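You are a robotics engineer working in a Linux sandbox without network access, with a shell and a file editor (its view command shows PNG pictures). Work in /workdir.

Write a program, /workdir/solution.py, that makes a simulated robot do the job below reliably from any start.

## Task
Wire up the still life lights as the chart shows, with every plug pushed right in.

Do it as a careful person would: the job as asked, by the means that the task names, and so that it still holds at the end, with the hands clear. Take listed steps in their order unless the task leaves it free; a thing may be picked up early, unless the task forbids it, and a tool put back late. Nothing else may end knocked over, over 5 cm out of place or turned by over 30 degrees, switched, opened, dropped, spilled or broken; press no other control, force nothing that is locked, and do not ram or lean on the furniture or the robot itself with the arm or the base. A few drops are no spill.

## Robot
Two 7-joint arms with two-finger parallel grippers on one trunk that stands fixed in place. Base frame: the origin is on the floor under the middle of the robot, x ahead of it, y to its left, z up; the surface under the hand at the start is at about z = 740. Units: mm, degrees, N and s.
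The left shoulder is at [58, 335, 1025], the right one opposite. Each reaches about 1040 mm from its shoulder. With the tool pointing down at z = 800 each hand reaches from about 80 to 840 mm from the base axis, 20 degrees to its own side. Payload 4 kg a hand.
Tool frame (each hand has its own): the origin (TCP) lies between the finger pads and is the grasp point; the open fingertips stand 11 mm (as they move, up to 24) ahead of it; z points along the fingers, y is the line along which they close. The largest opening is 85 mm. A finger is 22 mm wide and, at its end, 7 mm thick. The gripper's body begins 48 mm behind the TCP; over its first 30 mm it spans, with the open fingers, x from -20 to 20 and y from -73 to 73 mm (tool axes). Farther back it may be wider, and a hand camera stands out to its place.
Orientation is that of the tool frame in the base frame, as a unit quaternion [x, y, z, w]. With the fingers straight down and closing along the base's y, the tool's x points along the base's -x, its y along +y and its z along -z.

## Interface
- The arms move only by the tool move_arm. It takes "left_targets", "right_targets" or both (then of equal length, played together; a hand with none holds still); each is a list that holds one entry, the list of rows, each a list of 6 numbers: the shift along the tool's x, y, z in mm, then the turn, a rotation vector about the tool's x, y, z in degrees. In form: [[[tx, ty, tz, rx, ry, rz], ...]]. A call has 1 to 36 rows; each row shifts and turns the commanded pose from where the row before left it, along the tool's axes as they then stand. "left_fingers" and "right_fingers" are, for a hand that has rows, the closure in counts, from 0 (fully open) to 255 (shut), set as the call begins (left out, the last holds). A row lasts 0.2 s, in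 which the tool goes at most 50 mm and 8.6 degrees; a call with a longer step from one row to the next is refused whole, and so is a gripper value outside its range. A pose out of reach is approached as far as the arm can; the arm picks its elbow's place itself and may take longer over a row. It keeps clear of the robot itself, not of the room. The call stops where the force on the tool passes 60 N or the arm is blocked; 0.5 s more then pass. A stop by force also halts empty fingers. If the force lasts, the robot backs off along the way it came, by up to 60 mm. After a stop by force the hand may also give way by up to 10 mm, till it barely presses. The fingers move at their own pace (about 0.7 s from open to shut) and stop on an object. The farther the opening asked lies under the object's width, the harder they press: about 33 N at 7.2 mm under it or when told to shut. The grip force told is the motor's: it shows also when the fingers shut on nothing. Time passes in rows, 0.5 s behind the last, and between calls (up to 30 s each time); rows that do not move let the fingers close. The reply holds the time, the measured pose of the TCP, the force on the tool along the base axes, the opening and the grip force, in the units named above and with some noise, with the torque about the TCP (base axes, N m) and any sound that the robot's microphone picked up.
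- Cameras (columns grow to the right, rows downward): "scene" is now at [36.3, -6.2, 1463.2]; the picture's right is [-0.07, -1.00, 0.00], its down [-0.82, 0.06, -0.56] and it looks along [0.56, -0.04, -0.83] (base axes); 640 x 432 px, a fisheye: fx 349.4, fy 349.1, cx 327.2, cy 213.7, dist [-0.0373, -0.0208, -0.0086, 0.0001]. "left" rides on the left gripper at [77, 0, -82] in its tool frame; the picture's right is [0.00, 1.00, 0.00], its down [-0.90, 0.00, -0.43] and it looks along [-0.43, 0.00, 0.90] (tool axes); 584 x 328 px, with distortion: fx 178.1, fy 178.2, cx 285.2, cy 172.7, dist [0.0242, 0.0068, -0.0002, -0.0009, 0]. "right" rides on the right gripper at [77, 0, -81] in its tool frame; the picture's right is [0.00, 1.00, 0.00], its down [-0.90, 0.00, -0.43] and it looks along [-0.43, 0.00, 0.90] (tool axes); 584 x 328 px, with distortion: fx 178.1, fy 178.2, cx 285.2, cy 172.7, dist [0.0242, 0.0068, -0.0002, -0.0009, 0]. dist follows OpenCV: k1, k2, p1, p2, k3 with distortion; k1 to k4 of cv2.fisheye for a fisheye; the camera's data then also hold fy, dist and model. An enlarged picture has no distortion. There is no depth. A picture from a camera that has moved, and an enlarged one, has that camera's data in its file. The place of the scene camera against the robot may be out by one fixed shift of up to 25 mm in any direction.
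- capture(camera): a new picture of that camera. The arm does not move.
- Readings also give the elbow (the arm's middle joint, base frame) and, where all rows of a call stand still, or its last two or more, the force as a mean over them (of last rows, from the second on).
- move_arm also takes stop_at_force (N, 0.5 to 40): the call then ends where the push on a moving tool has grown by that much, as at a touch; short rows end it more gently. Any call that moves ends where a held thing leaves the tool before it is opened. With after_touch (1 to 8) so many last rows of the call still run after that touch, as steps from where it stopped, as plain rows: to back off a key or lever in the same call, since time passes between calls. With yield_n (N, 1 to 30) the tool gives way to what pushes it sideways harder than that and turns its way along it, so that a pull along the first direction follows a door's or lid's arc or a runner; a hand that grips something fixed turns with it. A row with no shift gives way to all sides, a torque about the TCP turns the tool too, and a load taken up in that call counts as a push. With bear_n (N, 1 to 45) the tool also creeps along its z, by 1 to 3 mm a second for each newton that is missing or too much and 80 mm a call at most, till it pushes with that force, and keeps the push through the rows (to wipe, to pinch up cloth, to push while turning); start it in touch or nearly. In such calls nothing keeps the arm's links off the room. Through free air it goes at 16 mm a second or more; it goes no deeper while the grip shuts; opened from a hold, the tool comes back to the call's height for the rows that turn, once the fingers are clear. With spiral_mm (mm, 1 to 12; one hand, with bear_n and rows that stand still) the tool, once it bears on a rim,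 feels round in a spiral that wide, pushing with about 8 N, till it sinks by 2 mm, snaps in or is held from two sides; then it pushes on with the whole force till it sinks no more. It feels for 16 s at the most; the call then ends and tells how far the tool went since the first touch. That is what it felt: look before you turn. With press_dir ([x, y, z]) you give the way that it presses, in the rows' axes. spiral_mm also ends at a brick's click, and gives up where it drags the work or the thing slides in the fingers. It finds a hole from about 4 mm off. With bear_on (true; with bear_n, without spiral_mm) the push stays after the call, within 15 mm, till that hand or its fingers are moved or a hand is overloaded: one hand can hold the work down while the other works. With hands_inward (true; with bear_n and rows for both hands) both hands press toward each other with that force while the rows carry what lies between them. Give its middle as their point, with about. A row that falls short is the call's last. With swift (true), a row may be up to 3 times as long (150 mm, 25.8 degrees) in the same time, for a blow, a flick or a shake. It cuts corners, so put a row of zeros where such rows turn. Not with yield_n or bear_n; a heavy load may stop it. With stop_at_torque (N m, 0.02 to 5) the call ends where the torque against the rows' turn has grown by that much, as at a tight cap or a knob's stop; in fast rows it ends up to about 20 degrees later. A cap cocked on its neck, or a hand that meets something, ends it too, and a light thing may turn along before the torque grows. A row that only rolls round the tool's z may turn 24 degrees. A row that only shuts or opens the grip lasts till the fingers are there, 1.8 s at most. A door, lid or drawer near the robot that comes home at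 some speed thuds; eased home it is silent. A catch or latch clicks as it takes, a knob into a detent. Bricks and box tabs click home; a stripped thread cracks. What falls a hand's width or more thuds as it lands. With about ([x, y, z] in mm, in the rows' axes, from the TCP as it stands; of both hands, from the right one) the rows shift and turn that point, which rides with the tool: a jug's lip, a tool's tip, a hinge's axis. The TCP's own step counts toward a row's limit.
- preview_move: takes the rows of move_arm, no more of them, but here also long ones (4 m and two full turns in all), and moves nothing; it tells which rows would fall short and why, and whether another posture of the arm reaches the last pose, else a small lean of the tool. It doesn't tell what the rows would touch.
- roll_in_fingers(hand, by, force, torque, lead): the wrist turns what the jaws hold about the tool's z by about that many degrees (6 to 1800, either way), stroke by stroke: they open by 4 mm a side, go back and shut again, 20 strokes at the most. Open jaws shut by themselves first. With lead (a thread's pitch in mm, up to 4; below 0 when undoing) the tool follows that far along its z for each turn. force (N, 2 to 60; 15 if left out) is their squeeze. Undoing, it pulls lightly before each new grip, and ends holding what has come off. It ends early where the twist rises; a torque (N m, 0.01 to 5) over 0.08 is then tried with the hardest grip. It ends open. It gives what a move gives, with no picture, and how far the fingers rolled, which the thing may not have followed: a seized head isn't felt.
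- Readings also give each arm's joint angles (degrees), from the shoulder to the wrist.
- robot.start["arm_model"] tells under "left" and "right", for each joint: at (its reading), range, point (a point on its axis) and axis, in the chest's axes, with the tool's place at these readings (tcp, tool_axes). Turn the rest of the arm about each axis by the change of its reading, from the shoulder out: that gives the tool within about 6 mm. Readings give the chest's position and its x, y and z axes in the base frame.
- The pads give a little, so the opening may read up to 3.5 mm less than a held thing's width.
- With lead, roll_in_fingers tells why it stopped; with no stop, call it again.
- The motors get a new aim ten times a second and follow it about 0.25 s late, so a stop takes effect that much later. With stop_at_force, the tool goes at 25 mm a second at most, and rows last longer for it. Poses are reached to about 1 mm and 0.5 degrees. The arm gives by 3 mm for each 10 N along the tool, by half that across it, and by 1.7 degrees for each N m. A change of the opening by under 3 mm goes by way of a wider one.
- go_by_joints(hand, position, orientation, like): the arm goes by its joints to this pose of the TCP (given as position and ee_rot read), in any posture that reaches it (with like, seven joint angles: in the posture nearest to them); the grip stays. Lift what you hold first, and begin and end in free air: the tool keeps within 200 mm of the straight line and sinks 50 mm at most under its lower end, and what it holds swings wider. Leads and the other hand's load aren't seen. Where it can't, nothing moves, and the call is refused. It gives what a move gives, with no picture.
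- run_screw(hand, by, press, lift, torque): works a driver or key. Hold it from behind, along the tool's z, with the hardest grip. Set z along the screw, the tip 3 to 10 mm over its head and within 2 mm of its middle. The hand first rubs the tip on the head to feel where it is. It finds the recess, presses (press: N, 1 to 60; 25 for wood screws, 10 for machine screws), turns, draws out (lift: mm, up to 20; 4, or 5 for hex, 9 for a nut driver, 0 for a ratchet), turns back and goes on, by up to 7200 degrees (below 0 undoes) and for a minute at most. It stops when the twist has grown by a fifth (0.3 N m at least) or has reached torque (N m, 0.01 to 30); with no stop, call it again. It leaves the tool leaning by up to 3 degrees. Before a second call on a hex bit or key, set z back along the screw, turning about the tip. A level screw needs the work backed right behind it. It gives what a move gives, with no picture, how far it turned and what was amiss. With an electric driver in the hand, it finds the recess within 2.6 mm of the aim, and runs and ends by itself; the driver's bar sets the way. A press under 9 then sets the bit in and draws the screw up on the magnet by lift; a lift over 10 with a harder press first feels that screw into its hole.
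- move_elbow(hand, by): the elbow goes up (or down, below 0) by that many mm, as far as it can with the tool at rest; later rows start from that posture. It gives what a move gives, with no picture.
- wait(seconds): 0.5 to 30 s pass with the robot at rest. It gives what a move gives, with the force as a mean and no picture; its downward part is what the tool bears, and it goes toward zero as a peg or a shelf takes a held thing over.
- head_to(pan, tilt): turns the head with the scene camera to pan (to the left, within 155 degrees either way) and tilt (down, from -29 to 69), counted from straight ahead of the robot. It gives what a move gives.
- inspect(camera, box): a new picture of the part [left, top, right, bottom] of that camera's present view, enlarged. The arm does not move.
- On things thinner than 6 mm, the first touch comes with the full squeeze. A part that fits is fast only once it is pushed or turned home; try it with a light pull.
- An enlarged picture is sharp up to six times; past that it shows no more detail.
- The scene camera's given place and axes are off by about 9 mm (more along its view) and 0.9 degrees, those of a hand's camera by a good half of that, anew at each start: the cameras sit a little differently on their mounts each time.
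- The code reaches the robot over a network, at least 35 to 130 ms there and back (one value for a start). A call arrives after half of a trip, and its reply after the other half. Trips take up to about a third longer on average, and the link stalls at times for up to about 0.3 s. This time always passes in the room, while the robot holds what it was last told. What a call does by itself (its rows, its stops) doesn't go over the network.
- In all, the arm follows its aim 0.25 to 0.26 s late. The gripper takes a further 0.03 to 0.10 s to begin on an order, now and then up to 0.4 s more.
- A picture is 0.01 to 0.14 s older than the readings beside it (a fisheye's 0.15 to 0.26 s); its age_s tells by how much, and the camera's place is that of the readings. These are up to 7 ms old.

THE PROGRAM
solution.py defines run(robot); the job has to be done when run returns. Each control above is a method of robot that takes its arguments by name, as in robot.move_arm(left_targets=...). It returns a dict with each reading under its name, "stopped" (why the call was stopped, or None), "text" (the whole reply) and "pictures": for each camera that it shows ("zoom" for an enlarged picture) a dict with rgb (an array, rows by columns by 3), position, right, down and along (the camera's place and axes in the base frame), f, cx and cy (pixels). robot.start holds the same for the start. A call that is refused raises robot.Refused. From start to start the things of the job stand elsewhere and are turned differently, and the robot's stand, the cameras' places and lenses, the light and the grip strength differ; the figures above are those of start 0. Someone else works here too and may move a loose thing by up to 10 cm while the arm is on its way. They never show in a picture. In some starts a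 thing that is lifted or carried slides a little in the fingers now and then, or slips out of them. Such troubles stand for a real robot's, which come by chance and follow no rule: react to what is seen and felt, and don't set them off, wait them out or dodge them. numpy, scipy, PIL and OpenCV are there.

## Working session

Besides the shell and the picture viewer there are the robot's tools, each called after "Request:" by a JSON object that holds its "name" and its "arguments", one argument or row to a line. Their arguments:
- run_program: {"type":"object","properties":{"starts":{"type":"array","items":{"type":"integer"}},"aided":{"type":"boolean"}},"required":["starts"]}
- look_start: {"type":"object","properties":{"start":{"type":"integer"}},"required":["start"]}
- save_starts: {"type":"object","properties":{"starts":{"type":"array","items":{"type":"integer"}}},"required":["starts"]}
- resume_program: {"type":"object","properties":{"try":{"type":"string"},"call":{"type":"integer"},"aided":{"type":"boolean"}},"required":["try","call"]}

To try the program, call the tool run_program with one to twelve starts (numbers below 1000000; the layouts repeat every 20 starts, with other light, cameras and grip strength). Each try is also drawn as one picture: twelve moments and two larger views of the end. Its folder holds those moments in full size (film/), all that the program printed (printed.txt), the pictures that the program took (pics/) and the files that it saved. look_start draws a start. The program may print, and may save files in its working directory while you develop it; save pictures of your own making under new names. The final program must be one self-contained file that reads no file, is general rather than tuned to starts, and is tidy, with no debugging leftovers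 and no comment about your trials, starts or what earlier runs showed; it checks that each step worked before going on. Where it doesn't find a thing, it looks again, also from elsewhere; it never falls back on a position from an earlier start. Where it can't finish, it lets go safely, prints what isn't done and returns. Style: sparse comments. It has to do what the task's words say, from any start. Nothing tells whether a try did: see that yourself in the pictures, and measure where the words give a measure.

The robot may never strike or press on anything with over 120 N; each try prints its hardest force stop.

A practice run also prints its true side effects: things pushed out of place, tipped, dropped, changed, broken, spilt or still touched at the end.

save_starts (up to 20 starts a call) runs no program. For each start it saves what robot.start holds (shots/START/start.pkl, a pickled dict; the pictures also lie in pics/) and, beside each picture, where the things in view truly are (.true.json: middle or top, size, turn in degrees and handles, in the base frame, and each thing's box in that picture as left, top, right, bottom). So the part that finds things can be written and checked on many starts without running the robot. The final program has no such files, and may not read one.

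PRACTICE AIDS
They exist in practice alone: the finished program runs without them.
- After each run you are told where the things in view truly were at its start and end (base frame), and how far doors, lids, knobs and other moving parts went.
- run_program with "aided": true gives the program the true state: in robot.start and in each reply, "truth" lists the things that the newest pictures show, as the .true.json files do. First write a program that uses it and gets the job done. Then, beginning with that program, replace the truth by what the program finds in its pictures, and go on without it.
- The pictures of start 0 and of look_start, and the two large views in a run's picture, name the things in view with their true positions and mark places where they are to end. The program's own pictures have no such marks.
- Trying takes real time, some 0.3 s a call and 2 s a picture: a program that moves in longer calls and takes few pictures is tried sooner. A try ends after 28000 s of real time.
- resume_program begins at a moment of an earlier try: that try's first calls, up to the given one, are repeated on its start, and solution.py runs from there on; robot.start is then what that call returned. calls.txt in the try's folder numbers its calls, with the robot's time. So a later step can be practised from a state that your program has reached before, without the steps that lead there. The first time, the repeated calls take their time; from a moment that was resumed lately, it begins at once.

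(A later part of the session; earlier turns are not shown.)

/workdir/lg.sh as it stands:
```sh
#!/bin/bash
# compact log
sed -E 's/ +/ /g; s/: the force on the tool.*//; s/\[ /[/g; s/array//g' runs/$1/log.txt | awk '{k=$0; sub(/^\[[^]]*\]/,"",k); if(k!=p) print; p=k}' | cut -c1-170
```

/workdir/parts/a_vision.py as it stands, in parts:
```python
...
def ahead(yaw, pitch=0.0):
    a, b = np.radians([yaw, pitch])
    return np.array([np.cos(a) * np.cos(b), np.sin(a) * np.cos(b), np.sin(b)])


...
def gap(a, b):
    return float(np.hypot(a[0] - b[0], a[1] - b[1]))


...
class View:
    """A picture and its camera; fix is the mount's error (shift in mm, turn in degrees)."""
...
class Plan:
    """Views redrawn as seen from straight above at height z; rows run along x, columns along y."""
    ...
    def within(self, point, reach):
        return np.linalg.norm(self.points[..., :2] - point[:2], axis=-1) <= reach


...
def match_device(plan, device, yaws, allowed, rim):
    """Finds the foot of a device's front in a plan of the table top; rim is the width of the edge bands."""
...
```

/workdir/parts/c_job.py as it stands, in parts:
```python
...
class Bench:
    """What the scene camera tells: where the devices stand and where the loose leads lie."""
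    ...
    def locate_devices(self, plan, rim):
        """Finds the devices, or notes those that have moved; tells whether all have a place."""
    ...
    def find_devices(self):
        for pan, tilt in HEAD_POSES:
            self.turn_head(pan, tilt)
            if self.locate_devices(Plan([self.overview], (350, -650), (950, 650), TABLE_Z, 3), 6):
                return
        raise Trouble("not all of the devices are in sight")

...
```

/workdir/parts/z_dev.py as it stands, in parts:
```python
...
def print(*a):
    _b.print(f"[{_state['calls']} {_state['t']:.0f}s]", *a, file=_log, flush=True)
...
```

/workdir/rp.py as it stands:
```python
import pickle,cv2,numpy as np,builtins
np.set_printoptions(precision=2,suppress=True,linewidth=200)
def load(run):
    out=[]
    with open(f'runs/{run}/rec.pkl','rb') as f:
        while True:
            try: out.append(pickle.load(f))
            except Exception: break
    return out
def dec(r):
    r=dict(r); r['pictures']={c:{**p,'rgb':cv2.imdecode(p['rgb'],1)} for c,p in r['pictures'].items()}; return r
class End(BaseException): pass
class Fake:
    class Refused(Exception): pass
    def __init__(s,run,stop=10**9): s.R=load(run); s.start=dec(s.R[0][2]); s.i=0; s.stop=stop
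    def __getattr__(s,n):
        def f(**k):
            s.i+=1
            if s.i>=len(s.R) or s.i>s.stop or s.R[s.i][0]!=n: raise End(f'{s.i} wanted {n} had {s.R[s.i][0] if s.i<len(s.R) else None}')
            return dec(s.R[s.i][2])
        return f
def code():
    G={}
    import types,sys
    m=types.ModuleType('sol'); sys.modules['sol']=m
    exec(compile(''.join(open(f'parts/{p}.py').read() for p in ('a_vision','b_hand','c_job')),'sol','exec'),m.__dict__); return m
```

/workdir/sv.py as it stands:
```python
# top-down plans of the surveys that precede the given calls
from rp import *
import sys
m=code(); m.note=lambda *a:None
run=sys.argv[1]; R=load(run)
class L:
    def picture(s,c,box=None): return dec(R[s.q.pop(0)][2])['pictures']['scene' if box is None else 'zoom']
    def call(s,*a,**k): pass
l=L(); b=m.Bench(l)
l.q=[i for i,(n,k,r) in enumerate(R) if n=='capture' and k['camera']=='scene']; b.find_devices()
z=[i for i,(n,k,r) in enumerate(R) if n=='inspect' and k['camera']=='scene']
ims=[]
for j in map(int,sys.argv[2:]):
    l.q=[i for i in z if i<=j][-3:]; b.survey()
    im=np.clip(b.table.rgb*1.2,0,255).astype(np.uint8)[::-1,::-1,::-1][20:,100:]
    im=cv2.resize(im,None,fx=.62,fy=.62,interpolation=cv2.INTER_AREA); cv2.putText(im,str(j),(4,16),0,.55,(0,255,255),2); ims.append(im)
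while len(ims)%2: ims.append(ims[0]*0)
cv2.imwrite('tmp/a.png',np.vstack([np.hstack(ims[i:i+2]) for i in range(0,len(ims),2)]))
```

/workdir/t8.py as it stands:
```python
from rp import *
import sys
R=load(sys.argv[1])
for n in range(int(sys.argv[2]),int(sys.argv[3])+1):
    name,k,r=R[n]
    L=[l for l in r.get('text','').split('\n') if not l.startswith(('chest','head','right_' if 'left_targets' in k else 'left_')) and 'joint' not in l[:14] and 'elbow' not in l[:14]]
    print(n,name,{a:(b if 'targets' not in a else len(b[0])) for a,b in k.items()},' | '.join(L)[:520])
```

View /workdir/tmp/a.png

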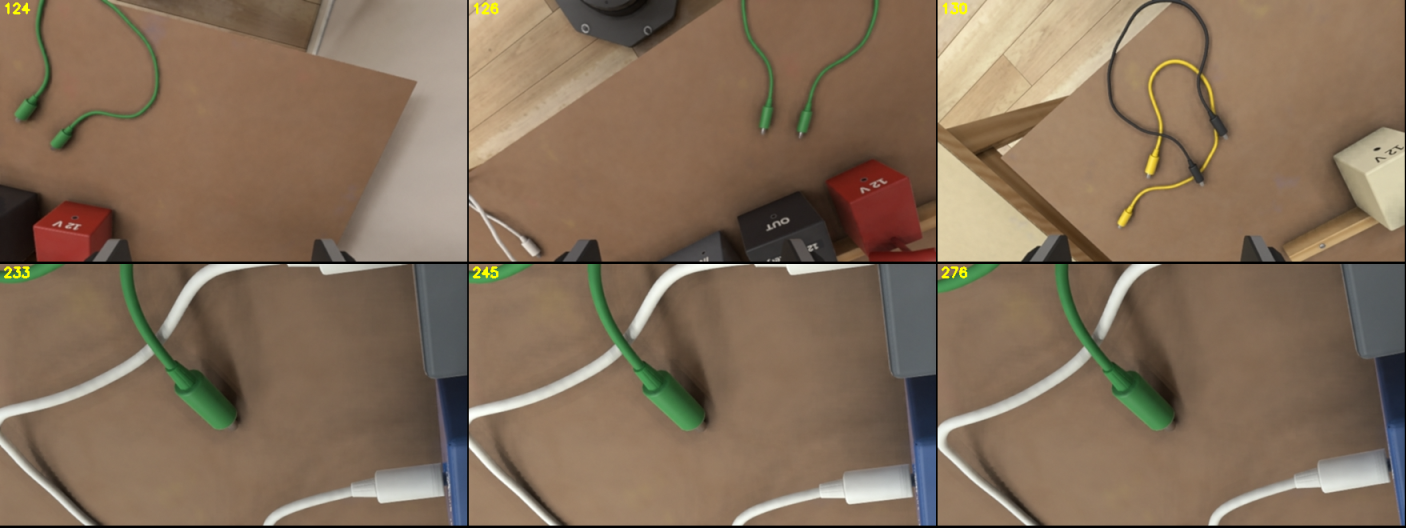

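```bash
cd /workdir && rng(){ ./lg.sh $1 | awk -F'[][ ]' -v a=$2 -v b=$3 '$2>=a && $2<=b' | cut -c1-125; echo; }; rng 014_start16 296 313; rng 014_start16 404 438;  rng 014_start16 737 778; rng 014_start17 264 303; rng 014_start17 420 437; python t8.py 014_start16 777 778 | cut -c1-300; python sv.py 014_start16 284 320 404 445; cp tmp/a.png tmp/b.png; python sv.py 014_start17 244 264 289 314 342 363; python -c "
import cv2,numpy as np
cv2.imwrite('tmp/a.png',np.vstack([cv2.imread('tmp/b.png'),cv2.imread('tmp/a.png')]))"
```

```text
[296 520s] BRING black
[298 520s] black plugs [(([-74., -496.]), -140, 0.91), (([-47., -483.]), 30, 0.87)]
[299 520s] right takes [-74. -496.] skew 0 cost 144
[303 531s] plug [-56.4 -472.7 6.8] yaw -129.8 pitch -4.2 misfit 0.07
[307 538s] > stopped in row 6 (right hand)
[308 539s] grasp off [0.5 1. 3.5] force [0.1 0. 0.8] width 12.7
[309 540s] landing [-121.4 199.9]
[313 561s] > heard: thud
[313 561s] > stopped in row 12 (right hand): the held thing left the tool; the commanded pose is now the measured one
[313 561s] Looking again: the right hand was stopped on its way.

[404 712s] BRING yellow
[406 712s] yellow plugs [(([-134., -582.]), -46, 1.15), (([-122., -564.]), -34, 1.13)]
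[407 712s] right takes [-134. -582.] skew 0 cost 185
[411 721s] plug [-134.5 -557.3 8.4] yaw -50.0 pitch 1.4 misfit 0.09
[415 728s] > stopped in row 3 (right hand)
[416 729s] > stopped in row 5 (right hand)
[417 730s] grasp off [-1.3 1.1 11.3] force [0.4 0.2 -0.2] width 0.1
[417 730s] Looking again: the yellow plug is not squarely in the fingers.
[424 737s] BRING yellow
[426 737s] yellow plugs [(([-134., -582.]), -48, 1.15), (([-122., -564.]), -32, 1.12)]
[427 737s] right takes [-122. -564.] skew 0 cost 196
[431 747s] plug [-135. -557. 9.6] yaw -51.4 pitch 2.1 misfit 0.09
[436 755s] > stopped in row 4 (right hand)
[438 758s] grasp off [0.4 0.1 8.4] force [0.2 0.5 0.9] width 0.1
[438 758s] Looking again: the yellow plug is not squarely in the fingers.

[737 1241s] NOTE inject: pull CREAM by 7
[745 1259s] grasp off [-0.4 0.3 -1. ] force [-0.2 0.3 0.3] width 12.6
[746 1260s] pull [612.2 -238.2 798.5] [3.2 -0.1 -0.5]
[747 1261s] pull [612.1 -238.3 798.4] [5.7 0.8 0.5]
[748 1262s] pull [611.4 -238.1 798.3] [6.1 0.5 -0.1]
[749 1264s] pull [609.4 -237.9 798.5] [7. -0.2 0. ]
[758 1278s] ring score 0.54
[762 1285s] grasp off [-0.6 0.3 -0.3] force [0.1 0. 0.4] width 13.1
[763 1286s] > stopped in row 6 (right hand)
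[767 1290s] ring score 0.46
[771 1297s] grasp off [-0.1 0.6 -0.3] force [0. -1.3 -0.3] width 12.6
[772 1298s] > stopped in row 5 (right hand)
[776 1303s] ring score 0.47
[778 1306s] > stopped in row 1 (right hand)
[778 1306s] Looking again: the right hand was stopped on its way.

[264 466s] CONNECT green
[264 466s] green plugs [(([-79., -185.]), -34, 1.29)]
[267 466s] right takes [-79. -185.] skew 0 cost 2
[271 475s] plug [-75.8 -183.5 6.5] yaw -33.0 pitch -1.3 misfit 0.09
[275 482s] grasp off [-0.7 -1.6 0.6] force [0.8 -1.6 4.1] width 12.3
[277 486s] > stopped in row 2 (right hand): the held thing left the tool; the commanded pose is now the measured one
[277 486s] Looking again: the right hand was stopped on its way.
[278 486s] > stopped in row 1 (right hand)
[278 486s] TROUBLE2 the right hand was stopped on its way
[279 487s] > stopped in row 1 (right hand)
[289 499s] CONNECT green
[289 499s] green plugs [(([-80., -181.]), -28, 1.28)]
[292 499s] right takes [-80. -181.] skew 0 cost 76
[296 508s] plug [-75.5 -180.3 5.9] yaw -27.0 pitch -1.5 misfit 0.07
[300 515s] grasp off [1.6 0.7 0.8] force [0.1 -0.6 3.8] width 12.4
[302 518s] > stopped in row 2 (right hand)
[302 518s] Looking again: the right hand was stopped on its way.
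[303 520s] > stopped in row 1 (right hand)
[303 520s] TROUBLE2 the right hand was stopped on its way

[420 692s] BRING black
[422 692s] black plugs [(([-129., -452.]), 110, 0.97), (([-107., -464.]), 116, 0.93)]
[423 692s] right takes [-107. -464.] skew 0 cost 160
[428 706s] plug [-96.4 -463.4 7.5] yaw 116.6 pitch -1.9 misfit 0.10
[433 714s] > stopped in row 6 (right hand)
[434 716s] > stopped in row 5 (right hand)
[435 717s] grasp off [1.6 0.3 4.8] force [-0.8 0.1 0.1] width 12.3
[436 718s] landing [-115. 195.5]
[437 722s] > right hand out of reach, approached as far as the arm can: row 18 (row 18: joint 6 at its end (1 is at the shoul
[437 722s] Looking again: the right hand fell short of its goal.

777 move_arm {'right_targets': 3} time: 1304.2 | right_position: [629.8, 50.2, 843.7] | right_ee_rot: [-0.132, 0.987, 0.012, 0.089] | right_ft_force: [-0.2, -0.1, 0.1] | right_wrist_torque: [0.01, 0.0, 0.01] | right_gripper_width: 25.3 | right_finger_force: 0.0
778 move_arm {'right_targets': 3, 'stop_at_force': 6} time: 1305.5 | right_position: [628.9, 50.2, 838.5] | right_ee_rot: [-0.132, 0.987, 0.012, 0.087] | right_ft_force: [-0.8, 0.0, 1.0] | right_wrist_torque: [-0.02, 0.0, -0.03] | right_gripper_width: 25.3 | right_finger_force: 0.0 | stopped in row 
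```

View /workdir/tmp/a.png

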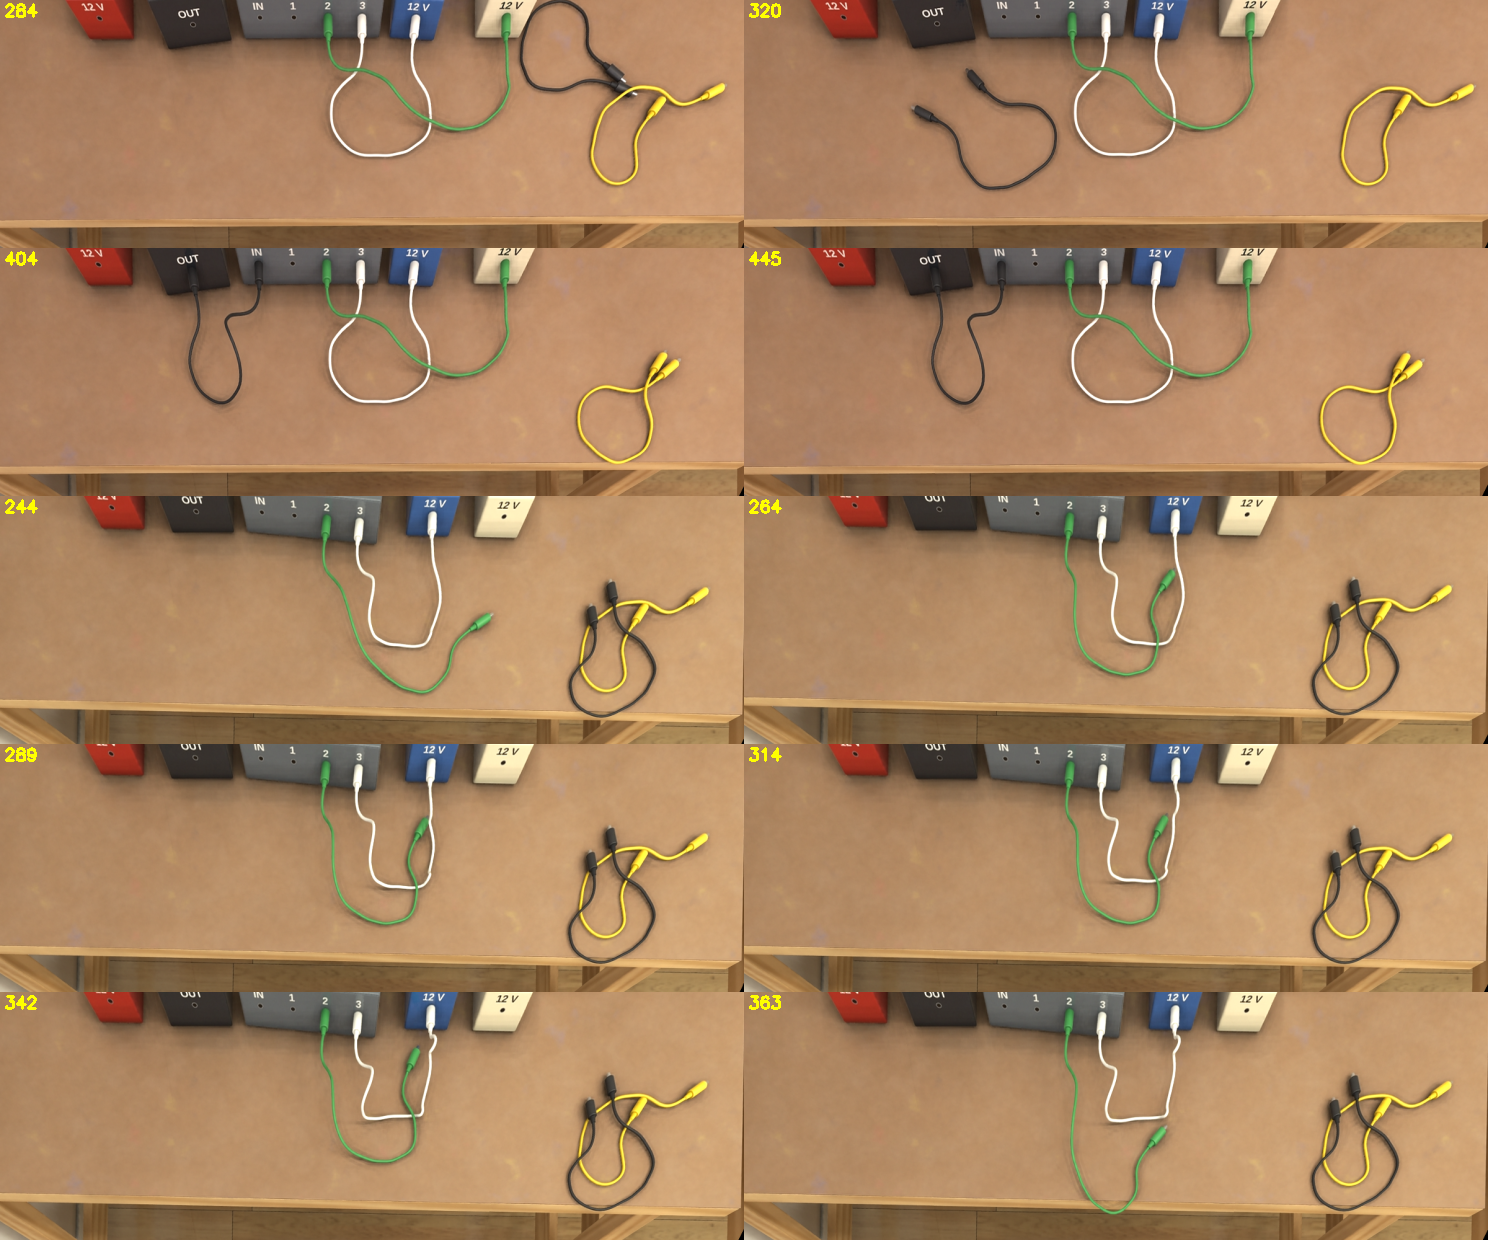

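```bash
cd /workdir && ./lg.sh 014_start16 | grep -A1 -E ' (1|2|3|IN) off' | grep -v '^--' | tr '\n' ' '; echo; ./lg.sh 014_start17 | grep -A1 -E ' (1|2|3|IN) off' | grep -v '^--'| tr '\n' ' '; echo; cat > t12.py <<'E'
# stability of the scene camera's device places over a run
from rp import *
import sys,glob
m=code(); m.note=lambda *a:None
for run in sys.argv[1:]:
    R=load(run)
    class L:
        def picture(s,c,box=None): return dec(R[s.q.pop(0)][2])['pictures']['scene' if box is None else 'zoom']
        def call(s,*a,**k): pass
    l=L(); b=m.Bench(l)
    l.q=[i for i,(n,k,r) in enumerate(R) if n=='capture' and k['camera']=='scene']; b.find_devices()
    z=[i for i,(n,k,r) in enumerate(R) if n=='inspect' and k['camera']=='scene']
    z=z[len(z)%3:]
    ref=None; out=[]
    for j in range(0,len(z),3):
        views=[m.View(dec(R[i][2])['pictures']['zoom'],tone=b.overview.tone) for i in z[j:j+3]]
        mid=b.origin; b.locate_devices(m.Plan(views,mid[:2]-(160,520),mid[:2]+(120,520),740,2),4)
        cur=[(d.face.copy(),d.yaw) for d in b.devices]
        ref=ref or cur
        for d,(f,y),(f0,y0) in zip(b.devices,cur,ref):
            if m.gap(f,f0)>9 or abs(y-y0)>6: out.append(f'{z[j]}:{d.name[:3]} {m.gap(f,f0):.0f} {y-y0:.0f}')
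    print(run,len(z)//3,out[:8],len(out))
E
python t12.py 014_start16 014_start17 013_start48 013_start54
```

```text
[107 203s] 3 off [-0. 0.2 0. ] yaw 0.2 [107 203s] yaw 0.7 True [192 346s] 2 off [0.5 -0.3 0. ] yaw 0.7 [192 346s] yaw 0.2 True [338 605s] IN off [0.3 -0. 0. ] yaw 0.2 [338 605s] yaw 0.7 True [587 1011s] 1 off [-1.4 -0.2 0. ] yaw 0.7 [587 1011s] yaw 0.2 True 
[104 192s] 3 off [-0. -0.2 0. ] yaw -4.6 [104 192s] yaw -4.6 True [226 399s] 2 off [-0.9 -0.4 0. ] yaw -4.6 [226 399s] yaw -4.6 True [468 780s] IN off [1.9 -0.7 0. ] yaw -4.6 [468 780s] yaw -4.1 True [551 923s] 1 off [-0.6 0.2 0. ] yaw -4.1 [551 923s] yaw -4.1 True 
014_start16 43 ['350:dim 27 15', '443:dim 28 15', '535:dim 27 15', '648:dim 28 15', '698:dim 23 12', '754:dim 28 15', '783:dim 24 12', '816:dim 28 15'] 10
014_start17 40 [] 0
013_start48 14 [] 0
013_start54 13 [] 0
```

```bash
cd /workdir && cat > t13.py <<'E'
from rp import *
import sys,glob
m=code(); m.note=lambda *a:None
for run in sys.argv[1:]:
    R=load(run)
    class L:
        def picture(s,c,box=None): return dec(R[s.q.pop(0)][2])['pictures']['scene' if box is None else 'zoom']
        def call(s,*a,**k): pass
    l=L(); b=m.Bench(l)
    l.q=[i for i,(n,k,r) in enumerate(R) if n=='capture' and k['camera']=='scene']; b.find_devices()
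    z=[i for i,(n,k,r) in enumerate(R) if n=='inspect' and k['camera']=='scene']
    z=z[len(z)%3:]; S=[]
    for j in [0]+list(range(len(z)-3,0,-9))[:7]:
        views=[m.View({**dec(R[i][2])['pictures']['zoom']},tone=b.overview.tone) for i in z[j:j+3]]
        mid=b.origin; plan=m.Plan(views,mid[:2]-(160,520),mid[:2]+(120,520),740,2)
        if j==0: b.locate_devices(plan,4)
        row=[]; free=plan.rgb.max(-1)>0
        for d in b.devices:
            near=m.match_device(plan,d,d.yaw+np.arange(-4,5,2),plan.within(d.face+3.5*m.ahead(d.yaw),12),4)[0]
            best=m.match_device(plan,d,range(-36,37,3),free,4)[0]
            off=m.match_device(plan,d,d.yaw+np.arange(-4,5,2),plan.within(d.face+(0,35,0),12),4)[0]
            row.append((near,near/best,off/best)); free&=~plan.within(d.face,d.width/2+20)
        S.append(row)
    S=np.array(S); print(run,'first',S[0,:,0],'min',S[:,:,0].min(0),'ratio',S[:,:,1].min(0),'off',S[:,:,2].max(0))
E
python t13.py 014_start16 014_start17 014_start18 014_start19 013_start41 013_start42 013_start45 013_start53
```

```text
014_start16 first [0.72 0.87 0.7  0.68 0.76] min [0.59 0.82 0.67 0.6  0.65] ratio [0.99 1.   1.   1.   1.  ] off [0.55 0.51 0.55 0.44 0.67]
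014_start17 first [0.89 0.89 0.78 0.77 0.81] min [0.77 0.85 0.7  0.66 0.75] ratio [1.   1.   1.   1.   0.99] off [0.44 0.49 0.52 0.54 0.52]
014_start18 first [0.78 0.87 0.77 0.7  0.75] min [0.68 0.86 0.77 0.61 0.75] ratio [1.   1.   1.01 1.   1.01] off [0.72 0.46 0.52 0.43 0.5 ]
014_start19 first [0.87 0.88 0.8  0.73 0.82] min [0.74 0.83 0.65 0.64 0.69] ratio [1. 1. 1. 1. 1.] off [0.63 0.51 0.47 0.4  0.52]
013_start41 first [0.84 0.86 0.75 0.73 0.86] min [0.76 0.83 0.67 0.65 0.73] ratio [1.   1.01 0.99 1.   1.  ] off [0.5  0.46 0.53 0.5  0.55]
013_start42 first [0.91 0.87 0.8  0.75 0.86] min [0.79 0.85 0.67 0.65 0.7 ] ratio [1. 1. 1. 1. 1.] off [0.62 0.42 0.46 0.45 0.55]
013_start45 first [0.89 0.88 0.76 0.71 0.78] min [0.74 0.82 0.68 0.62 0.68] ratio [1.   1.   1.   1.01 1.  ] off [0.68 0.52 0.49 0.55 0.65]
013_start53 first [0.81 0.86 0.74 0.71 0.76] min [0.71 0.85 0.65 0.56 0.65] ratio [1.   1.   0.99 1.   1.  ] off [0.49 0.53 0.52 0.57 0.65]
```

```bash
cd /workdir && cat > t14.py <<'E'
from rp import *
import sys
R=load(sys.argv[1])
for n in range(int(sys.argv[2]),int(sys.argv[3])+1):
    name,k,r=R[n]
    if name not in('move_arm','go_by_joints'): continue
    h='left' if 'left_targets' in k or k.get('hand')=='left' else 'right'
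    print(n,len(k.get(h+'_targets',[[]])[0]),r[h+'_position'],r[h+'_joint angles'],[l[55:190] for l in r['text'].split('\n') if 'out of reach' in l])
E
python t14.py 013_start52 243 256; python t14.py 014_start17 736 743; python - <<'E'
import pickle
s=pickle.load(open('/workdir/shots/0/start.pkl','rb'))
print([j['range'] for j in s['arm_model']['right']['joints']] if 'joints' in s['arm_model']['right'] else s['arm_model']['right'].keys())
E
```

```text
243 13 [636.3, 147.9, 886.1] [-135.5, -69.6, -150.5, 18.1, -21.6, 86.1, 144.6] []
245 2 [633.2, 122.7, 854.8] [-133.3, -65.1, -149.9, 35.7, -22.6, 74.3, 150.2] []
246 4 [639.1, 124.6, 799.6] [-133.1, -69.6, -149.3, 36.2, -23.9, 69.9, 149.9] []
248 6 [651.8, 124.6, 800.3] [-134.9, -71.6, -149.3, 31.0, -24.0, 72.6, 149.8] []
249 4 [650.9, 123.7, 799.6] [-134.7, -71.3, -149.3, 31.9, -24.1, 72.1, 150.0] []
250 9 [661.4, 125.3, 799.4] [-137.0, -74.3, -149.4, 24.0, -24.2, 76.8, 148.8] []
251 3 [664.5, 125.1, 799.2] [-136.8, -73.8, -149.4, 25.3, -24.4, 75.3, 149.2] []
252 1 [664.5, 125.1, 799.3] [-136.8, -73.8, -149.3, 25.3, -24.5, 75.3, 149.2] []
253 2 [668.7, 122.4, 874.9] [-139.4, -72.2, -148.0, 14.0, -24.9, 86.9, 147.5] []
254 16 [667.4, 122.7, 906.9] [-142.3, -74.4, -151.7, 1.2, -22.0, 95.8, 144.6] ['an: row 1 (row 1: joint 3, 4 at its end (1 is at the shoulder); short by 9.0 mm and 0.0 degrees)']
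255 0 [60.2, -560.0, 1000.1] [-85.6, -7.7, 4.0, 122.6, 0.6, 65.0, 144.3] []
736 1 [654.5, 82.7, 800.1] [29.1, 68.5, -28.9, 40.7, 35.8, 69.5, 125.3] []
737 2 [655.4, 82.7, 874.5] [30.1, 64.9, -29.6, 34.3, 34.2, 78.4, 128.5] []
738 5 [633.5, 155.9, 899.4] [43.1, 75.9, -27.1, 1.1, 34.6, 96.0, 133.6] []
740 3 [633.6, 156.0, 899.5] [43.1, 75.9, -27.1, 1.1, 34.6, 96.0, 133.6] ['an: row 1 (row 1: joint 4 at its end (1 is at the shoulder); short by 34.0 mm and 1.0 degrees)']
741 1 [633.5, 156.0, 899.4] [43.1, 75.9, -27.1, 1.1, 34.6, 96.0, 133.6] []
742 1 [633.5, 156.0, 899.4] [43.1, 75.9, -27.1, 1.1, 34.6, 96.0, 133.6] []
743 16 [633.7, 154.2, 907.5] [42.6, 74.2, -27.0, 4.1, 34.6, 94.9, 132.6] ['an: row 1 (row 1: joint 4 at its end (1 is at the shoulder); short by 9.0 mm and 0.0 degrees)']
dict_keys(['at', 'range', 'point', 'axis', 'slides', 'tcp', 'tool_axes'])
```

```bash
cd /workdir && for s in 16 17 18 19; do ./lg.sh 014_start$s | grep -A8 'inject: pull' | grep -E 'pull|pop' | sed -E 's/^\[[0-9]+ [0-9]+s\]//' | tr '\n' ';'; echo; done
```

```text
 NOTE inject: pull RED by 30; pull [610.2 359. 799.2] [6.3 -0.6 0.9]; > heard: pop; pull [600.2 358.7 798.9] [0.4 -0.2 0. ]; pull [591.6 358. 799.5] [0.5 0.2 -0.2]; pull [584.8 358.2 799. ] [0.8 -0.2 1.4]; NOTE inject: pull CREAM by 7; pull [612.2 -238.2 798.5] [3.2 -0.1 -0.5]; pull [612.1 -238.3 798.4] [5.7 0.8 0.5]; pull [611.4 -238.1 798.3] [6.1 0.5 -0.1]; pull [609.4 -237.9 798.5] [7. -0.2 0. ];
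 NOTE inject: pull RED by 30; pull [659.5 361.1 799.1] [5.8 0.5 -0.1]; > heard: pop; pull [648.6 361.9 800.3] [0.5 0.5 0.1]; pull [640. 362.1 799.1] [0.1 0. -0.6]; pull [633.6 361.6 798.7] [-0.4 -0.4 0. ]; NOTE inject: pull IN by 7; pull [660. 133. 800.] [3.9 1. 0.5]; pull [658.9 132.8 799.9] [5.7 0.9 0.1]; pull [656.8 132.8 800. ] [6.7 2.4 0.1]; pull [655.7 132.7 800.1] [6. 0.7 -0.7];
 NOTE inject: pull OUT by 30; pull [588.2 89.2 798.1] [7.3 -1. 0. ]; > heard: pop; pull [576.2 90.1 798.3] [0.1 -0.6 -0.6]; pull [569.5 91.1 798.2] [0.4 0.5 -0.6]; pull [561.7 90.9 798.2] [-0.8 -0.3 -0.3]; NOTE inject: pull IN by 7; pull [599.8 -26.4 800. ] [3.5 1.9 -0.5]; pull [599.2 -26.6 799.9] [5.3 2. -0.2]; pull [597.7 -26.9 799.8] [6.6 1.1 0.1]; pull [595.8 -27.3 799.9] [5.9 0.4 -0.9];
 NOTE inject: pull RED by 30; pull [508.4 211. 797.7] [7. -2.6 0.4]; > heard: pop; pull [497.1 211.9 798. ] [0.3 0.7 0.1]; pull [490.2 211.8 797.2] [-0.8 0.6 0.2]; pull [482.5 212. 797.8] [0.1 0.3 -0.4]; NOTE inject: pull IN by 7; pull [499.9 -20.8 798.9] [3.3 2.2 -0.3]; pull [499.9 -20.8 798.8] [5.2 1.3 -1.2]; pull [497.4 -21.2 799.1] [5. 1.7 -0.8]; pull [496.5 -21.4 799.1] [6.9 2. 0.4];
```

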